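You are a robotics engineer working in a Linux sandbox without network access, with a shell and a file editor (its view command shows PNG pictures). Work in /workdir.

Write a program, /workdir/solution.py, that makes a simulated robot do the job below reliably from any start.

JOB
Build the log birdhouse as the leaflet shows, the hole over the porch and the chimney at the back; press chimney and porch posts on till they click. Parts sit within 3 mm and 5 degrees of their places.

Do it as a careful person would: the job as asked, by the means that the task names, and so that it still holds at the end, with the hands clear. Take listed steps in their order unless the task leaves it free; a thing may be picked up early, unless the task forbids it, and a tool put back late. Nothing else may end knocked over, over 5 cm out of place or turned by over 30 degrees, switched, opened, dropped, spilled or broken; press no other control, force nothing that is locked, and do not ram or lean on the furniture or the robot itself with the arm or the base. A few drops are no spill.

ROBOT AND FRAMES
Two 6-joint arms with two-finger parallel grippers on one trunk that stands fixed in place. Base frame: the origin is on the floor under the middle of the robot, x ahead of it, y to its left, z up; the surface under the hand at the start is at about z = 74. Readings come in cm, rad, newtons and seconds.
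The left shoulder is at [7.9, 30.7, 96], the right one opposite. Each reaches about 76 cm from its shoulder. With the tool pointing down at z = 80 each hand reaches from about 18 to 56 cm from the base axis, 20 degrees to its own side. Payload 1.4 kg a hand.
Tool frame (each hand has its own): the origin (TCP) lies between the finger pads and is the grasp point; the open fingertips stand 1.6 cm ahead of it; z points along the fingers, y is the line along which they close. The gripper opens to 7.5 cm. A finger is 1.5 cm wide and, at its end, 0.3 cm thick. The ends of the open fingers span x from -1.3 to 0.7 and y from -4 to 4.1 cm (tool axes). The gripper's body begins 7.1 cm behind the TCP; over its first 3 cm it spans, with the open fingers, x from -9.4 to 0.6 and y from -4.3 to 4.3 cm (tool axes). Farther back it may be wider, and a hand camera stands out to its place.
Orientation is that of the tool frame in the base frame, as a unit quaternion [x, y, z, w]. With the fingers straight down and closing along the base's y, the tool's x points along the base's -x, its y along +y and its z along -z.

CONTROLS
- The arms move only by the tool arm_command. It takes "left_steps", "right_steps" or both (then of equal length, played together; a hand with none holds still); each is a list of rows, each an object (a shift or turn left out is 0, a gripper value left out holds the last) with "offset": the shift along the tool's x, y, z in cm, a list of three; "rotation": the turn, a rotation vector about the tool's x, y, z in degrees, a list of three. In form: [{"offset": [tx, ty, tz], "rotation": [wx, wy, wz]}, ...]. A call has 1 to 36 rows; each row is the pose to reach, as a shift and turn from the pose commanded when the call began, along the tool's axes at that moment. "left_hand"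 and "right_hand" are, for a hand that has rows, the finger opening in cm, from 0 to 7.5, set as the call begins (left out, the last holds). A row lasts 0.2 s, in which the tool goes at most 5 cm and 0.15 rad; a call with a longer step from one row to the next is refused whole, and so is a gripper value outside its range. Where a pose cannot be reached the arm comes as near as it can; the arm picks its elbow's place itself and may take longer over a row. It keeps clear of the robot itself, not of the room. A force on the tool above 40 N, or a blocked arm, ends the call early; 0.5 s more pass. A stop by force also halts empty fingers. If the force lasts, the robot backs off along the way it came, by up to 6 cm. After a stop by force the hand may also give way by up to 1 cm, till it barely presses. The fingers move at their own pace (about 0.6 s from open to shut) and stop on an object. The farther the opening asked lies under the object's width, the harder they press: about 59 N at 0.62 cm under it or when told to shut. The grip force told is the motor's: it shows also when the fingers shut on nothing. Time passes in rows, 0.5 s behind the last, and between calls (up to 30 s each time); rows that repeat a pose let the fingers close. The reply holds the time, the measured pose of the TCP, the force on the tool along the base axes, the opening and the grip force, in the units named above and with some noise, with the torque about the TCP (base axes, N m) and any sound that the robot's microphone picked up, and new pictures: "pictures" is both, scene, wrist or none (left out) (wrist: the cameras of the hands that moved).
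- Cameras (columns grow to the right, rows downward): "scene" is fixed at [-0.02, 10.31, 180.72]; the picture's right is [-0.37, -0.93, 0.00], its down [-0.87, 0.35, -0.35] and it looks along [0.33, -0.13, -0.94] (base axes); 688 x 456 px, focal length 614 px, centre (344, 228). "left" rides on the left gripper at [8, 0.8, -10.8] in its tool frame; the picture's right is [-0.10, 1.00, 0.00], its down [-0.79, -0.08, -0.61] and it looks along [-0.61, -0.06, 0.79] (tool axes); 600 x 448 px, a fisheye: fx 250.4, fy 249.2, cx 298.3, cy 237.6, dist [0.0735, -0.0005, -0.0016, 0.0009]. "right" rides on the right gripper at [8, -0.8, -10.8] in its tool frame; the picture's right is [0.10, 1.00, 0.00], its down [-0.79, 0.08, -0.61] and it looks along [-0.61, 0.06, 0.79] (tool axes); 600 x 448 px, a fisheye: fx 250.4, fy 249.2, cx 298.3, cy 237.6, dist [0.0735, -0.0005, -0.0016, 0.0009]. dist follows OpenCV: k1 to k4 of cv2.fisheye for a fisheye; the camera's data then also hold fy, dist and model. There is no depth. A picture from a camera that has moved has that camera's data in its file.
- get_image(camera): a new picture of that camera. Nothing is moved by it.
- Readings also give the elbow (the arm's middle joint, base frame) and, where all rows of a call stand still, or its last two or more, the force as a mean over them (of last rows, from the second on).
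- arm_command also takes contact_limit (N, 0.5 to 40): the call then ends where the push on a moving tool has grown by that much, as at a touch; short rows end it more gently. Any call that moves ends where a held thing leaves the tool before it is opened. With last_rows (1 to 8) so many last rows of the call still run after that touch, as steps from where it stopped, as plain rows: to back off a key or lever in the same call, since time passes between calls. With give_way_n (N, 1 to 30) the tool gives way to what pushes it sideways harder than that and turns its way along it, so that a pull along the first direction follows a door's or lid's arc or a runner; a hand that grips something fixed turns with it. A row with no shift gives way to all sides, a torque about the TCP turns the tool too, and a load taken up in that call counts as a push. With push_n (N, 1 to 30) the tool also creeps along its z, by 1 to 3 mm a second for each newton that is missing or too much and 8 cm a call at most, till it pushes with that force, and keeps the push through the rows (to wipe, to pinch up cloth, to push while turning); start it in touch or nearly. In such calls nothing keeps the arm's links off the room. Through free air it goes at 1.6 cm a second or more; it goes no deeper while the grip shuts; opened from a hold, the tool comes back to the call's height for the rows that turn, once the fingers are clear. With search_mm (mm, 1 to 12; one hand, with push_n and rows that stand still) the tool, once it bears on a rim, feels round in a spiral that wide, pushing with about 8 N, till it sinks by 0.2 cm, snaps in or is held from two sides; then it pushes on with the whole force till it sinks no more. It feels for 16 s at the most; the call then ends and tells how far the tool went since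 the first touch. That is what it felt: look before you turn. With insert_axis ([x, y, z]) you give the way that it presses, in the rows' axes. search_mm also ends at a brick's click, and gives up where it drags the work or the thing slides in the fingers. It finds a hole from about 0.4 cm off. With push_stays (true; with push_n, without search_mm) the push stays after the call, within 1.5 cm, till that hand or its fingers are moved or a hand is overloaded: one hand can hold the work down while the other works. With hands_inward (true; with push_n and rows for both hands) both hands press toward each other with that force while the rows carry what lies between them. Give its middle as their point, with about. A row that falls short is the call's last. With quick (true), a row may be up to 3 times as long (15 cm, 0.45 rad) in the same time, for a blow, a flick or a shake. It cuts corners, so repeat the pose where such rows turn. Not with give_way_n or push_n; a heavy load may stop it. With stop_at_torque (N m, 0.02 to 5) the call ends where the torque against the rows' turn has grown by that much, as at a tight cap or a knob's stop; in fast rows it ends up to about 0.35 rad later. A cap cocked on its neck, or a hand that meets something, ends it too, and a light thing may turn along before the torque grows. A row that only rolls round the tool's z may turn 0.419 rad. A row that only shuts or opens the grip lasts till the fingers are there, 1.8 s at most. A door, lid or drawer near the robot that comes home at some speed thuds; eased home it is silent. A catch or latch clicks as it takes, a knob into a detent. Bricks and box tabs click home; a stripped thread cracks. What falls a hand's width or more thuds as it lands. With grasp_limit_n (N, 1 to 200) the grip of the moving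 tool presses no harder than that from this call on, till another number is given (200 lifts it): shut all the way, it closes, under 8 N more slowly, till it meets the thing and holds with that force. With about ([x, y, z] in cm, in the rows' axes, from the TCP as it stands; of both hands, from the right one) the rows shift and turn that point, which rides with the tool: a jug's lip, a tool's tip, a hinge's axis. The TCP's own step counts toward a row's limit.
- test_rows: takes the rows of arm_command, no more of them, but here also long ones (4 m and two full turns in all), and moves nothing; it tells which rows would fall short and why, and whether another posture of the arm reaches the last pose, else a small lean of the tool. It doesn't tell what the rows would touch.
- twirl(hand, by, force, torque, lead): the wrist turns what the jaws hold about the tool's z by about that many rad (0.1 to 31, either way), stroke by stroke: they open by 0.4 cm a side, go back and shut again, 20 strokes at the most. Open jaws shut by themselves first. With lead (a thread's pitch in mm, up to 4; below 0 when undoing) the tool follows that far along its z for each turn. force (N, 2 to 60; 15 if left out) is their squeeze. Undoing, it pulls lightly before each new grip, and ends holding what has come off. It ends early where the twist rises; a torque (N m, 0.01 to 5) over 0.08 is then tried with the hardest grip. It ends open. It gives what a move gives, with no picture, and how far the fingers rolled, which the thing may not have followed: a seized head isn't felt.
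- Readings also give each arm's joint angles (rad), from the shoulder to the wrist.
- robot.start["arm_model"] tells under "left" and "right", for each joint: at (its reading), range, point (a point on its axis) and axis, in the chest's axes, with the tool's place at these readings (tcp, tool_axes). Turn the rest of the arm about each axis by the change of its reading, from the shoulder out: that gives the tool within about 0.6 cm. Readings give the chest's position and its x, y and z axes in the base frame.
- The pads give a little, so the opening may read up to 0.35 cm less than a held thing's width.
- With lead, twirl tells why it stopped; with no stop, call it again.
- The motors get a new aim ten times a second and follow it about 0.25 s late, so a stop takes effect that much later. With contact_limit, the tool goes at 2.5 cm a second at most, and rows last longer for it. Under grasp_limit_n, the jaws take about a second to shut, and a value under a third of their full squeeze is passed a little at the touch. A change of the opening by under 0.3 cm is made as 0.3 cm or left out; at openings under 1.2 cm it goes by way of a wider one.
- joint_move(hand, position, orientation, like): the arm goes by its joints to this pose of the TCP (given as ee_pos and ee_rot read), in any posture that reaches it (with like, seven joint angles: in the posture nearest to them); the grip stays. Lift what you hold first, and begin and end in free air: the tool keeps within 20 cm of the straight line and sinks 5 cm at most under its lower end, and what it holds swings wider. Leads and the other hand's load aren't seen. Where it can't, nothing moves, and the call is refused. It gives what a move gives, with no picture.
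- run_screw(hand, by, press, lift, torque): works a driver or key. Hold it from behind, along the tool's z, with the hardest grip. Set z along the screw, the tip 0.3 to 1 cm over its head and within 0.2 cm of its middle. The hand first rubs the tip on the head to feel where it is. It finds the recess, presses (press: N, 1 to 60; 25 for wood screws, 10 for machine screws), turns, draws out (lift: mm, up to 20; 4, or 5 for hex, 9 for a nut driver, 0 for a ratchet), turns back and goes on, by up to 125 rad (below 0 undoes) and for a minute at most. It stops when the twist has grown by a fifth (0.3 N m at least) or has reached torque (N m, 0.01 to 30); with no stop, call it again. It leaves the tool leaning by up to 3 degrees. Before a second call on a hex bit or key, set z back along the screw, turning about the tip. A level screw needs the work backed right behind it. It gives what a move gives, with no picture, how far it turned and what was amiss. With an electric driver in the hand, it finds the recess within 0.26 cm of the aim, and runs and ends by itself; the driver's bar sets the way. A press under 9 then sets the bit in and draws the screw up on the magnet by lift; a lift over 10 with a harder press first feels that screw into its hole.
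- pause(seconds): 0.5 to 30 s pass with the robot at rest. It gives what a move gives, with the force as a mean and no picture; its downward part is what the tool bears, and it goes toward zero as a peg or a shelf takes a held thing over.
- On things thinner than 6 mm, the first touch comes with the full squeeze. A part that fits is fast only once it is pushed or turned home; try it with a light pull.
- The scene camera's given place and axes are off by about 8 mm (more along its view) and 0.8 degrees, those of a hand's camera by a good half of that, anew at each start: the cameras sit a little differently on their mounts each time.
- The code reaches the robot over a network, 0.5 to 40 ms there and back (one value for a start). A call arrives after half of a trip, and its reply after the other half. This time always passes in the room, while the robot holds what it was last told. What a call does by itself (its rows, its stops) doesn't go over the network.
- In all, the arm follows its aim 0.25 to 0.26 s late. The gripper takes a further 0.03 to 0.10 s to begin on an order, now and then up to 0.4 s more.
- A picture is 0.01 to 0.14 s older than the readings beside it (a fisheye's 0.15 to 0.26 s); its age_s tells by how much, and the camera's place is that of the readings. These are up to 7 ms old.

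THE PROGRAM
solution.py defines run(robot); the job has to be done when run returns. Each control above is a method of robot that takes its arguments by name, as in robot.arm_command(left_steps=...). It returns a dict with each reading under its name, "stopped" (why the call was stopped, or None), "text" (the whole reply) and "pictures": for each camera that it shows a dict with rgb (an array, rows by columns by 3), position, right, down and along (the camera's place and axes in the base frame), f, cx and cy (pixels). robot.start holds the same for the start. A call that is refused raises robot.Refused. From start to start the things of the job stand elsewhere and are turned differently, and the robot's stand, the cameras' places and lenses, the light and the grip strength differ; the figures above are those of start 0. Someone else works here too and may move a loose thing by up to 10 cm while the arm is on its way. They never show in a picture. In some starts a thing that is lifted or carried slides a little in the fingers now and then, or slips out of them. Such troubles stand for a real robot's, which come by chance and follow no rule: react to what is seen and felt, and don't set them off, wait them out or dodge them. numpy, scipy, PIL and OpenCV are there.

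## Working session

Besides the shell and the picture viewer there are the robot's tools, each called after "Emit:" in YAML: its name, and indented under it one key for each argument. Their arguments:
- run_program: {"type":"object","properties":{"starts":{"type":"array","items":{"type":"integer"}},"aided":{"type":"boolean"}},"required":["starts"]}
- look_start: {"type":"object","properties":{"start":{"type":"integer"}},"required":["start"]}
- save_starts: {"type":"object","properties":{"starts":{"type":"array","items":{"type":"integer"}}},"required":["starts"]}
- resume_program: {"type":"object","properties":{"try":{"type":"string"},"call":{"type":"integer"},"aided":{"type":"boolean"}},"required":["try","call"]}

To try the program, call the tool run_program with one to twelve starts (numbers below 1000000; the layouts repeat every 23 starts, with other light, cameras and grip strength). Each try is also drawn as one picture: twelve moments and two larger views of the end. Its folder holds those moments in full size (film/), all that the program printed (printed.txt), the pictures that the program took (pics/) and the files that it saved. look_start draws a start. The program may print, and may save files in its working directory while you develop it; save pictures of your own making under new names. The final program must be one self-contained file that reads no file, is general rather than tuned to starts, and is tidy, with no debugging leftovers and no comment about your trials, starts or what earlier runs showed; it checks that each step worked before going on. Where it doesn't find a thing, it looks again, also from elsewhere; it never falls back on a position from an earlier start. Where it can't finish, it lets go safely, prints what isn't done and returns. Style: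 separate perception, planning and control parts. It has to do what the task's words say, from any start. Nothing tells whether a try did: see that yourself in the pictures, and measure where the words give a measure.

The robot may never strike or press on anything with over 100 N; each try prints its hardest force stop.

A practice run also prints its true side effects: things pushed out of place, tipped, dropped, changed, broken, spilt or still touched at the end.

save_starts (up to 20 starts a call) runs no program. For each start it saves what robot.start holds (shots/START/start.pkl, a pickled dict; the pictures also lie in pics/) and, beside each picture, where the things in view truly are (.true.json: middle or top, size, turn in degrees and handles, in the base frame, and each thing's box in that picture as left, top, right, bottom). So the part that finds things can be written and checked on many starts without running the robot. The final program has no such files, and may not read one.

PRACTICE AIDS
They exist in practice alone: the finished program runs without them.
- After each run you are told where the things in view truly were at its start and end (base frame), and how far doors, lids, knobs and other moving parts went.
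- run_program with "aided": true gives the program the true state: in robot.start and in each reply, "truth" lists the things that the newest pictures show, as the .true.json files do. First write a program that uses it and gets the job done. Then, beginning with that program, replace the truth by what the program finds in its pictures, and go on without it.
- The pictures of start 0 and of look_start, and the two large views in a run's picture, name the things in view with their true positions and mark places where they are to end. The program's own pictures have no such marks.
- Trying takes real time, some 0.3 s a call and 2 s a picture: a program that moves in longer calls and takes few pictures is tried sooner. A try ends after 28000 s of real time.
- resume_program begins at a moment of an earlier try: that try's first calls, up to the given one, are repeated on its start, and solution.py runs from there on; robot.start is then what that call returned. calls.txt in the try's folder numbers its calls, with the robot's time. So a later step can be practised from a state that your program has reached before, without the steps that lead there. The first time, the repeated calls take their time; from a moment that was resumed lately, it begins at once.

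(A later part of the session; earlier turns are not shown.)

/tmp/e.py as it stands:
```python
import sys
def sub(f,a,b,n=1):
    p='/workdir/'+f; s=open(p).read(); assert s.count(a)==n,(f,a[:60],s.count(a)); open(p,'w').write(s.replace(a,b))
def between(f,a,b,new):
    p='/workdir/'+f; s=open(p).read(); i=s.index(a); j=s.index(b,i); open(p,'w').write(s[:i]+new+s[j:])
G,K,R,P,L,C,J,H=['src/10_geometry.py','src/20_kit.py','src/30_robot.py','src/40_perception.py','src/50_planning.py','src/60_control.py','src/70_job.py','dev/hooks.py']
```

```bash
cd /workdir && cat src/70_job.py
```

```text
# =============================================================================
# The job
# =============================================================================

# The left hand's poses for looking over the table: x, y, z, yaw, pitch, lean. The right hand mirrors them.
SURVEY = [(36, 12, 96, -25, -2, 0), (43, 9, 94, -35, 8, 0), (28, 9, 93, -40, -15, 0), (40, 6, 94, -50, 25, 0),
          (43, 12, 95, 15, 0, -12), (40, 18, 95, -80, 12, -2), (38, 22, 96, -25, 8, 25), (47, 25, 94, -5, 3, 0),
          (30, 26, 92, 0, -20, 0), (41, 40, 95, -10, -5, 0), (41, 37, 96, -70, -10, 0)]
PARK = (27, 37, 100, 0, 0, 0)
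# One picture leaves the depth uncertain, so further tries at a seat aim nearer to the camera or farther from it.
DOWEL_PROBES, PEG_PROBES = (0.0, 0.0, 0.15, -0.15, 0.0), (0.2, 0.5, 0.2, -0.1, 0.35, 0.75, 0.05, -0.4)
PRESSES = (12, 18, 24, 30, 35)  # newtons, tried in turn till the click comes
# For a part that sits too high: how wide it is swayed, and what share of its tilt is taken out to load its high end.
NUDGES = [(0.4, 0.7), (0.55, 1.1), (0.7, 0.7), (0.55, 1.5), (0.7, 0.0)]


def mirrored(model, x, y, z, yaw, pitch, lean):
    return aim((x, y * model.outward, z), yaw * model.outward, pitch, lean * model.outward)


class Builder:
    """Keeps track of the house and the loose parts, and builds seat by seat."""

    def __init__(self, robot):
        arms = [Arm(robot, side) for side in SIDES]
        self.arms, self.models = {arm.model: arm for arm in arms}, [arm.model for arm in arms]
        self.start_views = [View(arm.model, robot.start, robot.start["pictures"][arm.side]) for arm in arms]
        self.floor = self.ground = None
        self.built, self.loose = {}, []         # parts by their seats, and parts on the table
        self.ghosts, self.leads = [], []        # lost parts as last seen, and places to look for them
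        self.confirmed = []                     # parts that seemed to have gone but were found in the same place
        self.attempt, self.failed = None, []    # the hold being tried, and those that did not work
        self.stuck, self.too_high = [], []      # parts that can't be put aside, and seats whose parts stay too high
        self.sited = self.postponed = False     # whether the floor stands within reach, or moving it has to wait
        self.house_moved = self.house_seen = self.survey_due = False
        self.surveys, self.vain_searches, self.tries = 0, 0, Counter()

    @property
    def house(self):
        return [self.floor, *self.built.values()] if self.floor else []

    @property
    def room(self):
        return Room(self.house + self.loose, self.ground, self.failed, self.ghosts)

    @property
    def todo(self):
        return [seat for seat in SEATS if seat not in self.built]

    @property
    def missing(self):
        at_hand = self.loose + [arm.held for arm in self.arms.values() if arm.held]
        return Counter(seat.kind for seat in self.todo) - Counter(thing.kind for thing in at_hand)

    def house_at(self, floor_pose):
        return [thing.at(floor_pose @ inverse(self.floor.pose) @ thing.pose) for thing in self.house]

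    def move_house(self, floor_pose):
        for thing in self.built.values():
            thing.pose = floor_pose @ inverse(self.floor.pose) @ thing.pose
        self.floor.pose = floor_pose

    # ---- Getting about ------------------------------------------------------

    def try_travel(self, arm, tool, opening=None):
        """Takes one hand to a pose by a clear way, with the other one parked; False if there is none."""
        for other in self.arms.values():
            if other is not arm:
                self.park(other)
        return self._travel(arm, tool, opening)

    def _travel(self, arm, tool, opening=None):
        limb = Limb(arm.model, max(arm.opening, opening or 0), arm.held)
        route = plan_route(limb, self.room, arm.tool, tool, loaded=bool(arm.held))
        if route is None or not arm.can_follow(route):
            return False
        arm.parked = False
        arm.follow(route, opening)
        return True

    def travel(self, arm, tool, opening=None):
        if not self.try_travel(arm, tool, opening):
            raise Trouble(f"the {arm.side} hand has no clear way")

    def park(self, arm):
        if not arm.parked and not self._travel(arm, mirrored(arm.model, *PARK)):
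            raise Trouble(f"the {arm.side} hand has no clear way back")
        arm.parked = True

    # ---- Looking ------------------------------------------------------------

    def survey(self):
        """Views of the whole table from both hands, each time from somewhat other places."""
        views, offset = [], 2.5 * np.sin(2 * self.surveys)
        self.surveys, self.survey_due = self.surveys + 1, False
        for model, arm in self.arms.items():
            for row in SURVEY:
                tools = raised(shift(offset, offset) @ mirrored(model, *row), np.array([0.0, 4.0, 8.0]))
                clear = self.room.clearance(tools, Limb(model, WIDEST))[:, 0] > 1.5
                tools = tools[clear & (model.angles_for(tools)[1] > 0)]
                if len(tools) and self.try_travel(arm, tools[0], WIDEST):
                    views.append(arm.look())
        return views

    def look_at(self, place, distance=24, count=2, suits=lambda eye: True):
        """Views of a place from different directions, by the arm that is better placed."""
        for model in sorted(self.models, key=lambda m: norm(place - m.base) + 8 * self.arms[m].parked
                            + 50 * bool(self.arms[m].held)):
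            arm, views, tools = self.arms[model], [], look_poses(model, self.room, place, distance)
            eyes = [(tool @ model.mount())[:3, 3] for tool in tools]
            for tool, eye in [(tool, eye) for tool, eye in zip(tools, eyes) if suits(eye)][:60]:
                fresh = all(unit(eye - place) @ unit(view.eye - place) < 0.88 for view in views)
                if fresh and len(views) < count and self.try_travel(arm, tool, None if arm.held else WIDEST):
                    views.append(arm.look())
            if views:
                return views
        return []

    def get_bearings(self):
        """Calibrates both arms on the kit and finds all its parts."""
        self.floor, self.loose, information = None, [], []
        for view in self.start_views:
            arm = self.arms[view.model]
            arm.model.errors = ArmModel.EXPECTED.copy()
            self.park(arm)
            arm.set_opening(2.5)
            information.append(measure_mount(arm.model, [view, arm.look()]))
        views = self.survey()
        self.floor = Calibration(self.models, information).run(views)
        if self.floor is None:
            raise Trouble("the birdhouse floor is not found")
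        self.search(views)

    def search(self, views):
        """Finds the parts that are not accounted for, looking closer wherever there is a sign of one."""
        leads, self.leads, visited, first = self.leads, [], [], self.ground is None
        for _ in range(10):
            places = list(leads)
            if views:
                found, doubtful = find_parts(views, self.missing, self.room.things, None if first else self.ground)
                self.loose += found
                self.confirmed += [thing for thing in found for ghost in self.ghosts
                                   if ghost.kind is thing.kind and norm(ghost.middle - thing.middle) < 1]
                self.ghosts = [ghost for ghost in self.ghosts if self.missing[ghost.kind]]
                ground = Ground(views, self.room.things)
                self.ground = ground if first else self.ground
                signs = likely_places(ground, doubtful, self.missing, self.room.things) if self.missing else []
                places += [place for place in signs if self.ground.lookup(self.ground.stray_area, place)]
            places = [place for place in places if all(norm(place - other) > 7 for other in visited)]
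            if not self.missing or not places:
                return
            visited.append(places[0])
            fresh = self.look_at(places[0], 28 if self.missing[ROOF] else 22)
            self.forget_moved(fresh)
            views = views + fresh

    def search_everywhere(self):
        views = self.survey()
        self.forget_moved(views)
        self.search(views)
        for seat in self.open_seats():
            if self.missing[seat.kind]:
                self.vain_searches += 1
                raise Trouble(f"a {seat.kind.name} is not found")
        self.vain_searches = 0

    def must_search(self):
        """Whether a part for this step of the leaflet is missing. If it stays so, the one at hand goes on first."""
        kinds = {seat.kind for seat in self.open_seats()}
        can_go_on = self.vain_searches >= 3 and any(thing.kind in kinds for thing in self.loose)
        return self.survey_due or any(self.missing[kind] for kind in kinds) and not can_go_on

    def forget_moved(self, views):
        """Strikes the loose parts that the views do not show where they were."""
        for thing in list(self.loose):
            others = self.room.without(thing).things
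            near = [view for view in best_views(views, thing, others, 2) if norm(view.eye - thing.middle) < 35]
            fit = Fit(near, [thing], others, ON_TABLE * (0.3, 0.3, 1, 1, 1, 0.3), restarts=6)
            if fit.count > 0.12 * len(thing.shape.points):
                absent = fit.support < 0.45 and support_for(near, thing, others) < 0.55
                if absent or thing.kind in LOGS and fit.support < 0.9 and other_length(near, thing, others):
                    self.forget(thing)

    def check_surroundings(self, view, but=None):
        """Notices loose parts that are no longer where they were."""
        held = self.arms[view.model].held
        room = self.room.with_(held.at(view.tool @ held.pose)) if held else self.room
        for thing in self.loose:
            if thing not in [but, *self.confirmed] and has_gone(view, thing, room.without(thing).things):
                self.lose(thing)

    def forget(self, thing):
        self.loose.remove(thing)
        self.ghosts.append(thing)

    def lose(self, thing):
        self.forget(thing)
        raise Lost(f"a {thing.kind.name} is not where it was", thing.middle)

    def locate_house(self, view, others=()):
        """The floor's pose as this view shows it; less proof will do if the house has only just been seen."""
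        fit = sight_house(view, self.house, self.loose + list(others))
        if fit.support < (0.33 if self.house_seen else 0.5):
            raise HouseMoved("the house does not look as expected")
        self.house_seen = True
        self.move_house(level(self.floor.at(fit.pose)))
        return fit.pose

    def find_house(self):
        """Looks for the house from afar, after it has been moved."""
        for distance in (30, 36):
            for view in self.look_at(self.floor.pose[:3, 3] + (0, 0, 3), distance):
                fit = refind_house(view, self.house, self.loose)
                if fit:
                    self.house_moved, self.house_seen = False, True
                    return self.move_house(level(self.floor.at(fit.pose)))
        raise Trouble("the house is not found again")

    # ---- Handling parts -----------------------------------------------------

    def grasp(self, arm, tool, width, further=()):
        """Comes down on a grip from above and shuts the fingers, unless they land on something."""
        arm.glide(raised(tool, 1.8), step=0.6)
        unloaded = arm.borne
        for goal in (raised(tool, 0.6), tool, *further):
            arm.learn_lag()
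            arm.glide(goal)
            if arm.tool[Z, 3] > goal[Z, 3] + 0.6 or arm.borne > unloaded + 9:
                return False
        arm.set_opening(0)
        return 0.55 * min(width, 2.0) < arm.opening < width + 0.35

    def see_loose(self, views, thing, hold):
        """The pose of a loose part as the first view shows it, if the hold planned for it still suits."""
        view, room = views[0], self.room.without(thing)
        self.check_surroundings(view, but=thing)
        fit = (BrickMatch(views, hold.thing, room.things) if thing.kind is CHIMNEY else
               sight_part(view, hold.thing, room.things))
        seen = thing.at(fit.pose, thing.propped)
        if fit.support < 0.5 or thing.kind in LOGS and fit.support < 0.9 and other_length([view], seen, room.things):
            self.lose(thing)
        thing.pose = among_neighbours(view, seen, self.house, room.without(*self.house).things)
        thing.pose = thing.pose if thing.propped else level(thing)
        distance, angle = gap(thing.pose, hold.thing.pose)
        clear = room.clearance((thing.pose @ hold.grip)[None], Limb(hold.model, hold.opening))[0, 0]
        if distance > 1.0 or angle > 8 * DEG or clear < -0.2:
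            raise Changed(f"the {thing.kind.name} lies otherwise than planned for")
        return fit.pose

    def pick(self, thing, hold):
        """Looks at a loose part once more, then takes it up."""
        arm, self.attempt, self.house_seen = self.arms[hold.model], hold, False
        hover, extra = raised(hold.tool, HOVER), []
        if thing.kind is CHIMNEY:
            last_eye = (hover @ arm.model.mount())[:3, 3]
            extra = self.look_at(thing.middle, 19, 1, lambda eye: complements(eye, last_eye, thing))
        self.travel(arm, hover, hold.opening)
        seen = self.see_loose([arm.look()] + extra, thing, hold)
        tool = seen @ hold.grip
        into_notch = [seen @ shift(z=-0.4) @ hold.grip] if hold.width == LOG_END and on_its_side(thing) else []
        if not self.grasp(arm, tool, hold.width, into_notch):
            arm.set_opening(hold.opening)
            arm.glide(raised(tool, HOVER), step=1)
            self.failed.append(hold)
            self.survey_due = True
            self.lose(thing)
        self.loose.remove(thing)
        arm.held, arm.grip_width = thing.at(inverse(hold.grip)), arm.opening
        arm.glide(raised(tool, HOVER), step=0.8)
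        return arm

    def see_held(self, arm, view):
        """The part in the hand, where this view shows it; less proof will do if that is where it was."""
        fit = sight_held(view, arm.held)
        distance, angle = gap(fit.pose, view.tool @ arm.held.pose)
        if fit.support < (0.25 if distance < 0.4 and angle < 3 * DEG else 0.45):
            raise Trouble(f"the {arm.held.kind.name} is not seen in the hand")
        arm.held.pose = inverse(view.tool) @ fit.pose
        return arm.held.at(fit.pose)

    def set_down(self, arm, hold):
        """Puts the held part on the table and sees where it has come to lie."""
        self.attempt = hold
        self.travel(arm, raised(hold.tool, HOVER))
        view = arm.look()
        self.check_surroundings(view)
        tool = hold.tool
        if arm.held.kind in LOGS + GABLES and hold.width > 1.5:
< truncated lines 289-311 >
...  # ---- Bringing the floor within reach --------------------------------------

    def prepare_site(self):
        """Slides the floor to where the arms reach all the seats, once what is in the way has been put aside."""
        choice = choose_site(self.models, self.room, self.house, self.todo, self.stuck)
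        if choice is None:
            raise NotYet("there is no place where the arms reach all round the house")
        site, movers = choice
        way = floor_way(self.floor.pose, site)
        for thing in (thing for thing in movers if thing not in self.stuck):
            room = self.room.with_(bulk(house_before(last_seat(thing.kind), site), 1.0))
            takes = find_holds(self.models, self.room, thing)
            move = plan_stopover(self.models, room, thing, takes, {}, [self.floor.at(where) for where in way] + [thing])
            if move is None:
                self.stuck.append(thing)
                return
            self.carry_out(move)
        if max(gap(site, self.floor.pose)) < 0.01:
            self.sited = True
        elif any(in_floors_way(way, thing, spare=0.3) for thing in self.loose):
            raise NotYet("the floor's way can't be cleared")
        else:
            self.slide_floor(site)

    def slide_floor(self, site):
        """Grips the house, slides it toward a site and sees where it has got to."""
        hold, way = plan_slide(self.models, self.room, self.house, site)
        if hold is None:
            raise NotYet("no hand can get hold of the floor")
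        self.attempt, self.house_seen = hold, False
        arm, grip = self.arms[hold.model], inverse(self.floor.pose) @ hold.tool
        rise = TABLE + DOWEL_TOP + 2.5 - hold.tool[Z, 3]
        self.travel(arm, raised(hold.tool, rise), hold.opening)
        view = arm.look()
        self.check_surroundings(view)
        seen = self.locate_house(view)
        if gap(seen, way[0])[0] > 1.5:
            raise Changed("the floor stands otherwise than planned for")
        if self.grasp(arm, seen @ grip, hold.width):
            arm.slide(floor_way(self.floor.pose, way[-1], 30) @ inverse(self.floor.pose) @ raised(seen, 0.15) @ grip)
            self.move_house(level(self.floor.at(arm.tool @ inverse(grip))))
        self.house_seen = False
        arm.set_opening(hold.opening)
        arm.glide(raised(arm.tool, rise), step=0.8)
        self.locate_house(arm.look())

    # ---- Building -----------------------------------------------------------

    def open_seats(self):
        """The seats of the leaflet's first step that is not done."""
        return next(seats for seats in ([seat for seat in step if seat not in self.built] for step in LEAFLET) if seats)

    def fill(self, seats):
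        """Makes the next move toward filling one of the seats; a part that lies on another goes first."""
        for seat, propped_only in itertools.product(seats, (True, False)):
            candidates = [thing for thing in self.loose if thing.kind is seat.kind and thing.propped >= propped_only]
            move, final = plan_delivery(self.models, self.room, candidates, seat.on(self.floor.pose), seat.entry + 2.2)
            if final:
                return self.insert(self.pick(move.thing, move.take), seat, move.give)
            if move:
                return self.carry_out(move)
        self.make_way(seats[0])

    def make_way(self, seat):
        """Moves a loose part that keeps the hands from a seat or from its part; failing that, the house."""
        goal, rise = seat.on(self.floor.pose), seat.entry + 2.2
        tests = [(goal, lambda room: firm_holds(self.models, room, goal, rise))]
        tests += [(thing, lambda room, thing=thing: plan_delivery(self.models, room, [thing], goal, rise)[0])
                  for thing in self.loose if thing.kind is seat.kind]
        for target, is_free in tests:
            move = None if is_free(self.room) else plan_unblocking(self.models, self.room, self.loose, target, is_free)
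            if move:
                return self.carry_out(move)
        self.sited, self.survey_due = False, True
        raise Trouble(f"there is no way to bring a {seat.kind.name} to its place")

    def hand_over(self, arm):
        """Goes on with a part that is still in the hand after a setback: to its seat, or else to the table."""
        try:
            self.see_held(arm, arm.look())
        except Trouble:
            return self.put_down(arm)
        for seat in (seat for seat in self.open_seats() if seat.kind is arm.held.kind and (self.sited or self.built)):
            hold = hold_as_it_is(arm.model, self.room, arm.held, arm.grip_width + 0.12, seat.on(self.floor.pose),
                                 seat.entry + 2.2)
            if hold and not self.room.reluctance(arm.model, hold.tool):
                return self.insert(arm, seat, hold)
        self.put_down(arm)

    def take_aim(self, arm, seat, place):
        """Where the held part should go and where it is, from one picture of both the part and the house."""
        view = arm.look()
        part = self.see_held(arm, view)
        house = self.house_at(self.locate_house(view, [part]))
        bearer = house.pop(self.house.index(self.built.get(seat.bearer, self.floor)))
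        return sight_closely(view, bearer, house + [part]) @ place, part

    def line_up(self, arm, seat, place, planned, nearer):
        """Brings the held part just over its dowels or peg, so much nearer to the camera than they seem to be.

        Returns the tool pose that seats it.
        """
        tool, probe = planned, pose(p=nearer * unit(planned[:3, X] * (1, 1, 0)))
        for height in (1.0, 0.6, 0.6, 0.6):
            tool, before = probe @ self.take_aim(arm, seat, place)[0] @ inverse(arm.held.pose), tool
            distance, angle = gap(tool, before)
            if height < 1 and distance < 0.25 and angle < 1.5 * DEG:
                break
            if distance > 0.8 or angle > 4 * DEG:
                goal = seat.on(self.floor.pose)
                if not hold_as_it_is(arm.model, self.room, arm.held, arm.grip_width, goal, seat.entry):
                    raise Trouble(f"the {seat.kind.name} has slid too far in the hand")
                arm.glide(raised(tool, seat.entry + 1.6))
            arm.glide(raised(tool, seat.entry + height + 0.3))
            arm.learn_lag()
            arm.glide(raised(tool, seat.entry + height))
        arm.settle(raised(tool, seat.entry + 0.3))
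        return tool

    def way_home(self, arm, seat, place):
        """The shift that would seat the held part; None unless it is seen to be on its dowels or peg."""
        goal, part = self.take_aim(arm, seat, place)
        aside, above = misfit(part, goal)
        upright = part.pose[:3, Z] @ goal[:3, Z] > np.cos(10 * DEG)
        if upright and above < seat.entry - 0.4 and aside < seat.leeway:
            return goal[:3, 3] - part.pose[:3, 3]
        return None

    def thread(self, arm, seat, place, tool):
        """Lowers the lined-up part to its seat, and looks on the way whether it has gone on."""
        arm.glide(raised(tool, seat.entry - 1.0), step=0.2)
        if arm.clicked:
            return True
        way = self.way_home(arm, seat, place)
        if way is None:
            return False
        way[:2] *= 0.0 if seat.clicks else 0.25 / max(norm(way[:2]), 0.25)
        tool = pose(p=way) @ arm.tool
        if seat.kind in LOGS:
            arm.sway_down(raised(tool, -0.2), 1.1, 0.3)
        else:
            arm.glide(raised(tool, -0.1), step=0.5)
        return self.press_home(arm, seat, place) if seat.clicks else arm.tool[Z, 3] < tool[Z, 3] + 0.6

    def press_home(self, arm, seat, place):
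        """Presses the part down harder and harder till it clicks; False if it is seen to be off its peg."""
        for force in PRESSES:
            if not arm.clicked:
                if force > PRESSES[0] and self.way_home(arm, seat, place) is None:
                    return False
                arm.press_down((arm.read @ arm.held.pose)[:3, 3], force)
        if not arm.clicked:
            raise Trouble(f"the {seat.kind.name} does not click and needs a new grip")
        return True

    def insert(self, arm, seat, hold):
        """Puts the held part on its seat, lets go and makes sure that it sits."""
        self.attempt, arm.clicked = hold, False
        bearer_pose = self.floor.pose @ seat.bearer.pose if seat.bearer else self.floor.pose
        place, tool = inverse(bearer_pose) @ hold.thing.pose, hold.tool
        probes = PEG_PROBES if seat.clicks else DOWEL_PROBES
        self.travel(arm, raised(tool, seat.entry + 2.2))
        for _ in range(5):
            tool = self.line_up(arm, seat, place, tool, probes[self.tries[seat] % len(probes)])
            self.tries[seat] += 1
            if self.thread(arm, seat, place, tool):
                return self.let_go(arm, seat, hold.opening)
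            arm.glide(raised(tool, seat.entry + 1.6))
        raise Trouble(f"the {seat.kind.name} does not go on")

    def let_go(self, arm, seat, opening):
        """Leaves the part on its seat. If it is seen to sit too high, it is taken again and worked down."""
        tool, arm.held, self.built[seat] = arm.tool, None, seat.on(self.floor.pose)
        for sway, share in NUDGES + [(None, None)]:
            arm.set_opening(opening)
            arm.glide(raised(tool, seat.entry + 2.2), step=1.0)
            height, tilt = self.inspect_seat(arm.look(), seat)
            if height < (0.13 if seat.kind in LOGS else 0.4) or seat.clicks:
                break
            if sway is None:
                self.too_high.append(seat)
            elif self.grasp(arm, tool, arm.grip_width):
                levelled = pose(Rotation.from_rotvec(-share * tilt).as_matrix() @ tool[:3, :3], tool[:3, 3])
                arm.sway_down(raised(levelled, -0.6), 1.2, sway)

    def inspect_seat(self, view, seat):
        """How much too high a part lies that has been put on the house, and its tilt as a rotation vector."""
        part = self.built[seat]
        floor_pose = self.locate_house(view)
        house, goal = self.house_at(floor_pose), seat.on(floor_pose)
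        del house[self.house.index(part)]
        fit = Fit([view], [goal], house, PLAY * (2, 2, 4, 8, 8, 4), MEDIUM, restarts=6)
        if seat is ROOF_SEAT and fit.support > 0.5:
            part.pose = self.floor.pose @ inverse(floor_pose) @ fit.pose
        if fit.support < 0.4:
            raise Lost(f"the {seat.kind.name} is not seen on its seat", self.built.pop(seat).middle)
        return misfit(part.at(fit.pose), goal.pose)[1], np.cross(goal.pose[:3, Z], fit.pose[:3, Z])

    # ---- The course of the work -----------------------------------------------

    def step(self):
        """Does the one thing that is due."""
        self.attempt = None
        holder = next((arm for arm in self.arms.values() if arm.held), None)
        if self.ground is None:
            self.get_bearings()
        elif self.house_moved:
            self.find_house()
        elif self.leads:
            self.search([])
        elif holder:
            self.hand_over(holder)
        elif self.must_search():
            self.search_everywhere()
        elif not self.sited and not self.postponed:
            self.prepare_site()
        else:
            self.stuck, self.postponed = [], False
            self.fill(self.open_seats())

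    def recover(self, trouble):
        """Gets the hands clear after a setback and notes what has to be looked into."""
        if isinstance(trouble, Lost):
            self.leads.append(trouble.place)
        elif isinstance(trouble, HouseMoved):
            self.house_moved = True
        elif isinstance(trouble, NotYet):
            self.postponed = True
        elif self.attempt and not isinstance(trouble, Changed):
            self.failed.append(self.attempt)
        for arm in self.arms.values():
            if not arm.parked:
                self.get_clear(arm)

    def get_clear(self, arm):
        """Lifts a hand straight up out of the work, and notices if it has lost its part."""
        arm.stand_still()
        if arm.held and not arm.grips_something:
            self.leads.append(np.r_[apply(arm.tool, arm.held.middle)[:2], TABLE + 1])
            arm.held = None
        elif not arm.held and arm.squeezes:
            arm.set_opening(arm.opening + 1.2)
        tools = raised(arm.tool, np.arange(0, 13.0))
        tools = tools[np.cumprod(arm.model.angles_for(tools)[1] > 0) > 0]
        if len(tools):
            clear = self.room.clearance(tools, Limb(arm.model, arm.opening, arm.held))[:, 0]
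            merit = np.minimum(clear, 1.4) + 0.001 * np.minimum(tools[:, Z, 3], TABLE + 9)
            arm.glide(tools[merit.argmax()], step=0.6)

    def advance(self):
        """Takes steps till one more part is in place; False if that does not come about."""
        left, setbacks = len(self.todo), 0
        for _ in range(40):
            try:
                self.step()
            except Exception as trouble:    # also a fit or a plan that breaks down on poor data
                print(f"Setback: {trouble}.")
                setbacks += 1
                with contextlib.suppress(Trouble):
                    self.recover(trouble)
            if len(self.todo) < left or setbacks > 10:
                break
        return len(self.todo) < left

    def release_low(self, arm):
        """Lowers a part for which there is no better place till it all but touches something, and lets go."""
        tools = raised(arm.tool, -np.arange(0, 40, 0.5))
        clear = self.room.clearance(tools, Limb(arm.model, arm.opening + 1.2, arm.held))[:, 0] > 0
        count = np.cumprod(clear & (arm.model.angles_for(tools)[1] > 0)).sum()
        arm.glide(tools[max(count - 1, 0)], step=0.6)
        arm.set_opening(arm.opening + 1.2)
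        arm.held = None
        self.get_clear(arm)

    def withdraw(self, arm):
        """Puts down whatever a hand still holds and takes it away."""
        for set_free in (self.put_down, self.put_down, self.release_low):
            try:
                if arm.held:
                    set_free(arm)
                return self.park(arm)
            except Trouble:
                with contextlib.suppress(Trouble):
                    self.get_clear(arm)

    def report(self):
        left = Counter(seat.kind.name for seat in self.todo)
        lines = [f"Not in place: {count} x {name}." for name, count in left.items()]
        lines += [f"A {seat.kind.name} still sat too high when it was let go." for seat in self.too_high]
        return "\n".join(lines) or "The birdhouse is built."


def run(robot):
    builder = Builder(robot)
    try:
        while builder.todo:
            if not builder.advance():
                print("The work gets no further.")
                break
    finally:
        for arm in builder.arms.values():
            builder.withdraw(arm)
        print(builder.report())
```

```bash
cd /workdir && cat src/20_kit.py src/60_control.py
```

```text
# =============================================================================
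# The kit: the parts' shapes, and their places as the leaflet shows them
# =============================================================================

TABLE = 74.0
PLATE = 1.6                     # thickness of the floor
HOUSE_Y = 2.4                   # middle of the walls on the floor; the porch is toward -y
DOWEL_X, DOWEL_Y, DOWEL_TOP = 5.5, 4.2, 10.8
NOTCH, LOG_END = 1.1, 1.2       # half the length of a log's notch, and the length of the end beyond it
RIDGE, CHIMNEY_Y = 9.74, 3.88    # on the roof: top of the ridge beam, and the place of its peg
PORCH_PEGS = [(side * 5.04, -7.78) for side in (1, -1)]
WARM, GREEN, BRIGHT, RED, SOLID = range(5)
HALF_TURN = spin(Z, np.pi)


def log_pieces(axis, half_length, hole, lowest=-1.0):
    """A notched log along an axis; a sill is one cut off at its middle."""
    def cut(profile):
        return [(u, max(v, lowest)) for u, v in profile]
    body = cut([(s * u, t * v) for s in (1, -1) for t in (1, -1) for u, v in ((1, 0.65), (0.57, 1))])
    waist = cut([(s, t * 0.5) for s in (1, -1) for t in (1, -1)])
    pieces = [prism(body, axis, NOTCH - hole, hole - NOTCH)]
    for end in (1, -1):
        pieces += [prism(waist, axis, end * (hole - NOTCH), end * (hole + NOTCH)),
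                   prism(body, axis, end * (hole + NOTCH), end * half_length)]
    return pieces


def log_shape(half_length, hole):
    notches = list(itertools.product((hole, -hole), (1, -1)))
    rims = [((x, 0, up * 0.5), (0, 0, up), 0.38) for x, up in notches]
    creases = [((x + side * NOTCH, -1, up * 0.5), (x + side * NOTCH, 1, up * 0.5), (0, 0, up), (-side, 0, 0))
               for x, up in notches for side in (1, -1)]
    return Shape(log_pieces(X, half_length, hole), rims, creases)


def floor_shape():
    pieces = [block(-8.47, 8.47, -9.57, 9.57, 0.04, PLATE - 0.09)]
    for x in (DOWEL_X, -DOWEL_X):
        pieces += [p + (x, HOUSE_Y, PLATE) for p in log_pieces(Y, 6.5, DOWEL_Y, lowest=-0.14)]
        pieces += [turned([(0.3, PLATE + 0.4), (0.3, 10.48), (0.18, DOWEL_TOP - 0.08)], (x, HOUSE_Y + y))
                   for y in (DOWEL_Y, -DOWEL_Y)]
    pieces += [turned([(0.32, PLATE - 0.2), (0.32, PLATE + 0.72), (0.24, PLATE + 0.88)], peg) for peg in PORCH_PEGS]
    return Shape(pieces)


def gable_shape(entrance):
    rims = [((0, side * 0.8, 2.8), (0, side, 0), 1.39) for side in (1, -1) if entrance]
    return Shape([prism([(-7.8, 0), (7.8, 0), (7.8, 0.8), (0, 7.33), (-7.8, 0.8)], Y, -0.8, 0.8)], rims)


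def roof_shape():
    """Two shingled slabs, the ridge beam with the chimney's peg, and the keel below it."""
    sine, cosine, pieces = np.sin(40 * DEG), np.cos(40 * DEG), []
    for side in (1, -1):
        eave, up, out = np.array([(side * 9.234, 0), (-side * cosine, sine), (side * sine, cosine)])
        profiles = [[eave, eave + 0.55 * out, (0, 7.75), (0, 7.75 + 0.55 / cosine)]]
        for foot in (eave + 0.55 * out + (0.1 + 2.806 * row) * up for row in range(4)):
            head = foot + 2.806 * up
            profiles.append([foot - 0.05 * out, foot + 0.24 * out, head + 0.01 * out, head - 0.05 * out])
        pieces += [prism(profile, Y, -7.61, 7.61) for profile in profiles]
    keel = [(side * y, z) for side in (1, -1) for y, z in ((3.27, 7.75), (3.27, 6.3), (2.78, 5.4))]
    pieces += [block(-0.885, 0.885, -7.68, 7.68, 7.8, RIDGE), prism(keel, X, -0.4, 0.4),
               turned([(0.32, RIDGE - 0.1), (0.32, 10.85), (0.22, 11.0)], (0, CHIMNEY_Y))]

    def clarity(point, along):
        if abs(along[Y]) < 0.9 or point[Z] < 1.2:
            return 1.0
        return 0.3 if point[Z] > 7.5 else 0.0

    return Shape(pieces, clarity=clarity)


def chimney_shape():
    pieces = [block(-1.105, 1.105, -1.105, 1.105, 0, 3.28), block(-1.24, 1.24, -1.24, 1.24, 3.28, 3.69)]
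    return Shape(pieces, [((0, 0, 0), (0, 0, -1), 0.41)], step=0.15)


BRICK_FACE, BRICK_ROW = 1.145, 0.566
MORTAR_LINES = np.array(  # points on the chimney's +x face, each with a stretch of its joint
    [((BRICK_FACE, y, row * BRICK_ROW), (0, 0.2, 0)) for row in range(1, 6) for y in np.linspace(-0.8, 0.8, 9)]
    + [((BRICK_FACE, side * BRICK_FACE / 2, (row + share) * BRICK_ROW), (0, 0, 0.2))
       for row in range(6) for side in (-1, 0, 1) for share in (0.35, 0.65)])


def post_shape():
    knob = [(0.75 * np.sin(angle), 4.23 - 0.62 * np.cos(angle)) for angle in np.array([35, 70, 110, 145, 168]) * DEG]
    pieces = [turned([(0.8, 0), (0.8, 3.35), (0.37, 3.68)], sides=16), turned(knob, sides=16)]
    return Shape(pieces, [((0, 0, 0), (0, 0, -1), 0.4)], step=0.15)


class Kind:
    """One sort of part.

    Rests are groups of poses on the table that look alike from afar; the kit is laid out in the first.
    """

    def __init__(self, name, count, shape, colour, rests, symmetries=(np.eye(4),), outline=None):
        self.name, self.count, self.shape, self.colour, self.rests = name, count, shape, colour, rests
        self.symmetries = np.array(symmetries)
        self.hull = Shape([shape.corners if outline is None else outline], step=0.6)


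def quarter_turns(rest, count=4):
    return [spin(Z, k * 2 * np.pi / count) @ rest for k in range(count)]


def lying(shape, height, tilt=0.0):
    """A small upright part laid on its side, its z along the table's x."""
    return shift(z=height) @ spin(Y, np.pi / 2 - tilt) @ pose(p=-shape.middle)


LONG_SHAPE, SHORT_SHAPE, FLOOR_SHAPE = log_shape(7.8, DOWEL_X), log_shape(6.5, DOWEL_Y), floor_shape()
CHIMNEY_SHAPE, POST_SHAPE = chimney_shape(), post_shape()
LOG_RESTS = [[shift(z=1)],  # on its notches; on its side or a chamfer
             [shift(z=z) @ spin(X, roll * DEG) for z, roll in ((1, 90), (1.14, 39), (1.14, -39))]]
LOG_FLIPS = [np.eye(4)] + [spin(axis, np.pi) for axis in (X, Y, Z)]
FLOOR = Kind("floor", 1, FLOOR_SHAPE, WARM, [quarter_turns(pose())], outline=FLOOR_SHAPE.pieces[0])
LONG_PLAIN = Kind("long plain log", 6, LONG_SHAPE, WARM, LOG_RESTS, LOG_FLIPS)
LONG_GREEN = Kind("long green log", 2, LONG_SHAPE, GREEN, LOG_RESTS, LOG_FLIPS)
SHORT_PLAIN = Kind("short plain log", 4, SHORT_SHAPE, WARM, LOG_RESTS, LOG_FLIPS)
SHORT_GREEN = Kind("short green log", 2, SHORT_SHAPE, GREEN, LOG_RESTS, LOG_FLIPS)
FRONT_GABLE = Kind("gable with a hole", 1, gable_shape(True), WARM, [[pose()]], quarter_turns(pose(), 2))
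BACK_GABLE = Kind("plain gable", 1, gable_shape(False), WARM, [[pose()]], quarter_turns(pose(), 2))
ROOF = Kind("roof", 1, roof_shape(), WARM, [[pose(), spin(Z, np.pi / 2)]])
CHIMNEY = Kind("chimney", 1, CHIMNEY_SHAPE, RED, [[lying(CHIMNEY_SHAPE, 1.18, 2.4 * DEG)], [pose()]],
               quarter_turns(pose()))
POST = Kind("porch post", 2, POST_SHAPE, BRIGHT, [quarter_turns(lying(POST_SHAPE, 0.8), 2), [pose()]],
            quarter_turns(pose(), 12))
LOGS, GABLES, STUBS = [LONG_PLAIN, LONG_GREEN, SHORT_PLAIN, SHORT_GREEN], [FRONT_GABLE, BACK_GABLE], [CHIMNEY, POST]
PARTS = LOGS + GABLES + [ROOF] + STUBS


class Seat:
    """A part's place in the floor's frame, and how far above it the part first meets the house.

    The bearer is the seat of the part whose peg it goes on, if that is not the floor.
    The leeway is how far aside a part may seem to be in a picture and still be on its dowels or peg.
    """

    def __init__(self, kind, where, entry, clicks=False, bearer=None):
        self.kind, self.pose, self.entry, self.clicks, self.bearer = kind, where, entry, clicks, bearer
        self.leeway = 1.0 if clicks else 0.45 if kind in LOGS else 0.3

    def on(self, floor_pose):
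        return Thing(self.kind, floor_pose @ self.pose)


def course(kind, height):
    """The seats of two logs that lie opposite each other."""
    if kind.shape is LONG_SHAPE:
        places = [shift(0, HOUSE_Y + side * DOWEL_Y, height) for side in (1, -1)]
    else:
        places = [shift(side * DOWEL_X, HOUSE_Y, height) @ spin(Z, np.pi / 2) for side in (1, -1)]
    return [Seat(kind, place, DOWEL_TOP + 0.5 - height) for place in places]


WALL_TOP = PLATE + 8
ROOF_SEAT = Seat(ROOF, shift(0, HOUSE_Y, WALL_TOP - 0.42), 2.35)
LEAFLET = [course(kind, PLATE + 1 + layer) for layer, kind in enumerate(
    (LONG_PLAIN, SHORT_PLAIN, LONG_PLAIN, SHORT_GREEN, LONG_GREEN, SHORT_PLAIN, LONG_PLAIN))]
LEAFLET += [[Seat(kind, shift(0, HOUSE_Y + y, WALL_TOP), DOWEL_TOP - WALL_TOP)
             for kind, y in ((BACK_GABLE, DOWEL_Y), (FRONT_GABLE, -DOWEL_Y))],
            [ROOF_SEAT],
            [Seat(CHIMNEY, ROOF_SEAT.pose @ shift(0, CHIMNEY_Y, RIDGE), 1.26, clicks=True, bearer=ROOF_SEAT)],
            [Seat(POST, shift(x, y, PLATE), 0.9, clicks=True) for x, y in PORCH_PEGS]]
SEATS = list(itertools.chain(*LEAFLET))


class Thing:
    """A part and where it is.

    A propped one has fallen partly on something else. Support and merit tell how sure a find in pictures is.
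    """

    def __init__(self, kind, where, propped=False):
        self.kind, self.shape, self.pose, self.propped = kind, kind.shape, where, propped
        self.support = self.merit = 0.0

    @property
    def middle(self):
        return apply(self.pose, self.shape.middle)

    def at(self, where, propped=False):
        return Thing(self.kind, where, propped)


# =============================================================================
# Control: moving one arm
# =============================================================================

def eased(count):
    """Shares of a way that starts and ends softly."""
    shares = np.arange(1, count + 1) / count
    return shares * shares * (3 - 2 * shares)


class Arm:
    """Turns true tool poses into rows for one arm, and reports what it feels and sees."""

    def __init__(self, robot, side):
        self.robot, self.side, self.reply = robot, side, robot.start
        self.model = ArmModel(robot.start, side)
        self.commanded, self.trim = self.read, np.eye(4)
        self.held, self.grip_width, self.parked, self.clicked = None, 0.0, False, False

    @property
    def read(self):
        return read_pose(self.reply, self.side)

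    @property
    def tool(self):
        return self.model.true_pose(self.read)

    @property
    def opening(self):
        return self.reply[self.side + "_width"]

    @property
    def borne(self):
        """The upward force on the hand."""
        return self.reply[self.side + "_ft_force"][Z]

    @property
    def grips_something(self):
        return self.opening > 0.5 * self.grip_width

    @property
    def squeezes(self):
        return self.reply[self.side + "_grasp_force"] > 5

    def _rows(self, commands):
        twists, last = to_twist(inverse(self.commanded) @ np.array(commands)), np.zeros(3)
        for rotation in twists[:, 3:]:
            other_way = rotation - 2 * np.pi * unit(rotation)
            last = rotation[:] = min(rotation.copy(), other_way, key=lambda option: norm(option - last))
        return {self.side + "_steps": [{"offset": t[:3].tolist(), "rotation": (t[3:] / DEG).tolist()} for t in twists]}

    def _heed(self, reply):
        self.reply = reply
        self.clicked |= any(sound in reply["text"].partition("heard:")[2] for sound in ("snap", "click"))

    def play(self, commands, opening=None):
        """Sends poses as the arm reads them; raises Trouble if the arm is stopped on the way."""
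        hand = {} if opening is None else {self.side + "_hand": float(min(opening, WIDEST))}
        while commands:
            count = max(np.cumprod(gap(self.commanded, np.array(commands[:36]))[1] < 3.0).sum(), 1)
            part, commands = commands[:count], commands[count:]
            try:
                self._heed(self.robot.arm_command(**self._rows(part), **hand))
            except self.robot.Refused as refusal:
                raise Trouble(f"the {self.side} arm refused to move: {refusal}") from refusal
            self.commanded = part[-1]
            reason = self.reply["stopped"] or "out of reach" in self.reply["text"] and "out of reach"
            if reason:
                self.relax()
                raise Trouble(f"the {self.side} arm stopped: {reason}")

    def relax(self):
        """Makes the present pose the command, so that the arm presses on nothing."""
        self.commanded, self.trim = self.read, np.eye(4)
        with contextlib.suppress(self.robot.Refused):
            self._heed(self.robot.joint_move(
                hand=self.side, position=self.reply[self.side + "_ee_pos"],
                orientation=self.reply[self.side + "_ee_rot"], like=self.reply[self.side + "_joint angles"]))

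    def can_reach(self, postures):
        """Asks the robot whether it can take these postures, one after the other."""
        tools = self.model.chain(postures[::-(len(postures) // 37 + 1)][::-1])[0]
        try:
            return "fall short" not in self.robot.test_rows(**self._rows(tools))["text"]
        except self.robot.Refused:
            return True

    def can_follow(self, corners):
        return self.can_reach(np.vstack([joint_line(self.model, a, b, 12)[1:] for a, b in zip(corners, corners[1:])]))

    def follow(self, corners, opening=None):
        """Travels through postures, easing into and out of each, and comes to rest."""
        commands, last = [], self.model.solve(self.commanded)[0]
        for corner in corners[1:]:
            for count in itertools.count(3):
                way = self.model.chain(last + np.outer(np.r_[0, eased(count)], corner - last))[0]
                distance, angle = gap(way[:-1], way[1:])
                if distance.max() < 4.0 and angle.max() < 0.135:
                    break
            commands, last = commands + list(way[1:]), corner
        self.trim = np.eye(4)
        self.play(commands + commands[-1:] * 2, opening)

    def _command_for(self, tools):
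        return self.model.chain(self.model.angles_for(tools)[0])[0] @ self.trim

    def glide(self, tool, step=0.35, rest=1):
        """Goes straight to a true tool pose, step cm in each row."""
        goal = self._command_for(tool)
        distance, angle = gap(self.commanded, goal)
        count = int(max(distance, 10 * angle) / step) + 1
        self.play(list(between(self.commanded, goal, np.arange(1, count + 1) / count)) + [goal] * rest)

    def sway_down(self, tool, height, width):
        """Sinks the last bit to a pose in small circles, so that edges slip past each other."""
        self.glide(raised(tool, height), step=0.5, rest=0)
        shares = np.arange(1, 22) / 21
        across, size = unit(tool[:3, Y] * (1, 1, 0)), width * np.minimum(1, 7 * (1 - shares))
        offsets = (np.outer(size * np.sin(7 * np.pi * shares), across)
                   + np.outer(0.6 * size * np.cos(7 * np.pi * shares), np.cross(across, (0, 0, 1))))
        self.play(list(self._command_for(raised(pose(p=offsets) @ tool, height * (1 - shares)))))

    def learn_lag(self):
        """From now on, glides make up for how far the arm rests off its command."""
        self.trim = inverse(self.read) @ self.commanded

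    def settle(self, tool, tolerance=0.05):
        """Glides to a pose and nudges the soft joints till they are there."""
        self.glide(tool)
        for _ in range(5):
            miss = to_twist(inverse(self.tool) @ tool)
            if norm((tool[:3, 3] - self.tool[:3, 3]) * (1, 1, 0.5)) < tolerance and norm(miss[3:]) < 0.4 * DEG:
                break
            self.trim = self.trim @ from_twist(miss)
            self.glide(tool, rest=0)

    def slide(self, tools):
        """Moves through true tool poses, easing in and out, about 3 cm a second."""
        way = self._command_for(tools)
        distance, angle = gap(way[:-1], way[1:])
        places = eased(int((distance.sum() + 15 * angle.sum()) / 0.6) + 3) * (len(way) - 1.001)
        self.play([between(way[int(p)], way[int(p) + 1], [p % 1])[0] for p in places])

    def press_down(self, point, force):
        """Presses down on a point of the held part and eases off again.

        Where the command for that would run into the robot's body, the push slants toward the fingers' way.
        """
        forces, ahead = force * np.r_[eased(9), 1, 1, 1, 1 - eased(7), 0], unit(self.read[:3, Z] * (1, 1, 0))
        angles = self.model.solve(self.commanded)[0]
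        for slant in (0.0, 0.2, 0.4):
            postures = self.model.pressing(angles, point, slant * ahead - (0, 0, 1), forces)
            if self.can_reach(postures[[4, 8]]):
                break
        with contextlib.suppress(Trouble):
            self.play(list(self.model.chain(postures)[0]))

    def stand_still(self):
        """Lets the arm come to rest and gets fresh readings."""
        self.trim = np.eye(4)
        self.play([self.commanded] * 3)

    def set_opening(self, opening):
        self.play([self.commanded] * 2, opening)

    def look(self):
        return View(self.model, self.reply, self.robot.get_image(camera=self.side)["pictures"][self.side])
```

```bash
cd /workdir && cp -r src /tmp/src_v10 && cat > /tmp/p.py <<'EOF'
from e import *
sub(J, "if upright and above < seat.entry - 0.4 and aside < seat.leeway:",
       "if upright and above < seat.entry - (0.3 if seat.clicks else 0.4) and aside < seat.leeway:")
EOF
cd /tmp && python3 p.py && cd /workdir && cat build && ./build final && wc -l solution.py && awk 'length>120' solution.py | head && grep -n -i "debug\|TODO\|trial\|start [0-9]\|open(\|pickle\|truth" solution.py | head -20; python3 -m pyflakes solution.py 2>&1 | head; sed -n 1,60p solution.py
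```

```text
#!/bin/bash
cd /workdir
cat src/[0-9]*.py > solution.py
if [ "$1" = dev ]; then
  if [ -n "$2" ] && [ "$2" != - ]; then echo "RESUME='/workdir/runs/$2'" >> solution.py; else echo "RESUME=None" >> solution.py; fi
  cat dev/hooks.py >> solution.py
  [ -n "$3" ] && cat dev/$3.py >> solution.py
fi
./py -c "import ast;ast.parse(open('/workdir/solution.py').read())" && wc -l solution.py
2996 solution.py
2996 solution.py
1239:    trial, scores = Thing(FRONT_GABLE, gable.pose), []
1242:            fit = Fit([view], [trial], others, NEARBY, FINE)
2430:    def todo(self):
2436:        return Counter(seat.kind for seat in self.todo) - Counter(thing.kind for thing in at_hand)
2698:        choice = choose_site(self.models, self.room, self.house, self.todo, self.stuck)
2945:        left, setbacks = len(self.todo), 0
2954:            if len(self.todo) < left or setbacks > 10:
2956:        return len(self.todo) < left
2980:        left = Counter(seat.kind.name for seat in self.todo)
2989:        while builder.todo:
python3.13: No module named pyflakes
"""Builds the log birdhouse with two arms and their wrist cameras.

Lengths are in cm, angles in rad, poses are 4x4 matrices in the base frame.
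The parts, in order: geometry, the kit's and the robot's models, perception,
planning, control, and the job itself.
"""
import contextlib
import functools
import itertools
from collections import Counter

import cv2
import numpy as np
from scipy.sparse.csgraph import dijkstra
from scipy.spatial import ConvexHull
from scipy.spatial.transform import Rotation

DEG = np.pi / 180
X, Y, Z = 0, 1, 2


class Trouble(Exception):
    """A step did not work out; the message tells what was seen or felt."""


class Changed(Trouble):
    """Things are otherwise than planned for, but known."""


class Lost(Trouble):
    """A part is no longer where it was."""

    def __init__(self, message, place):
        super().__init__(message)
        self.place = place


class NotYet(Trouble):
    """The floor can't be moved as things lie now; building may go on meanwhile."""


class HouseMoved(Trouble):
    """The house has to be found again."""


# =============================================================================
# Geometry
# =============================================================================

def turn(axis, angle):
    """Rotation matrices about a coordinate axis."""
    angle = np.asarray(angle, float)
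    i, j = (axis + 1) % 3, (axis + 2) % 3
    R = np.zeros(angle.shape + (3, 3))
    R[..., axis, axis] = 1
    R[..., i, i] = R[..., j, j] = np.cos(angle)
    R[..., j, i] = np.sin(angle)
    R[..., i, j] = -np.sin(angle)
    return R
```

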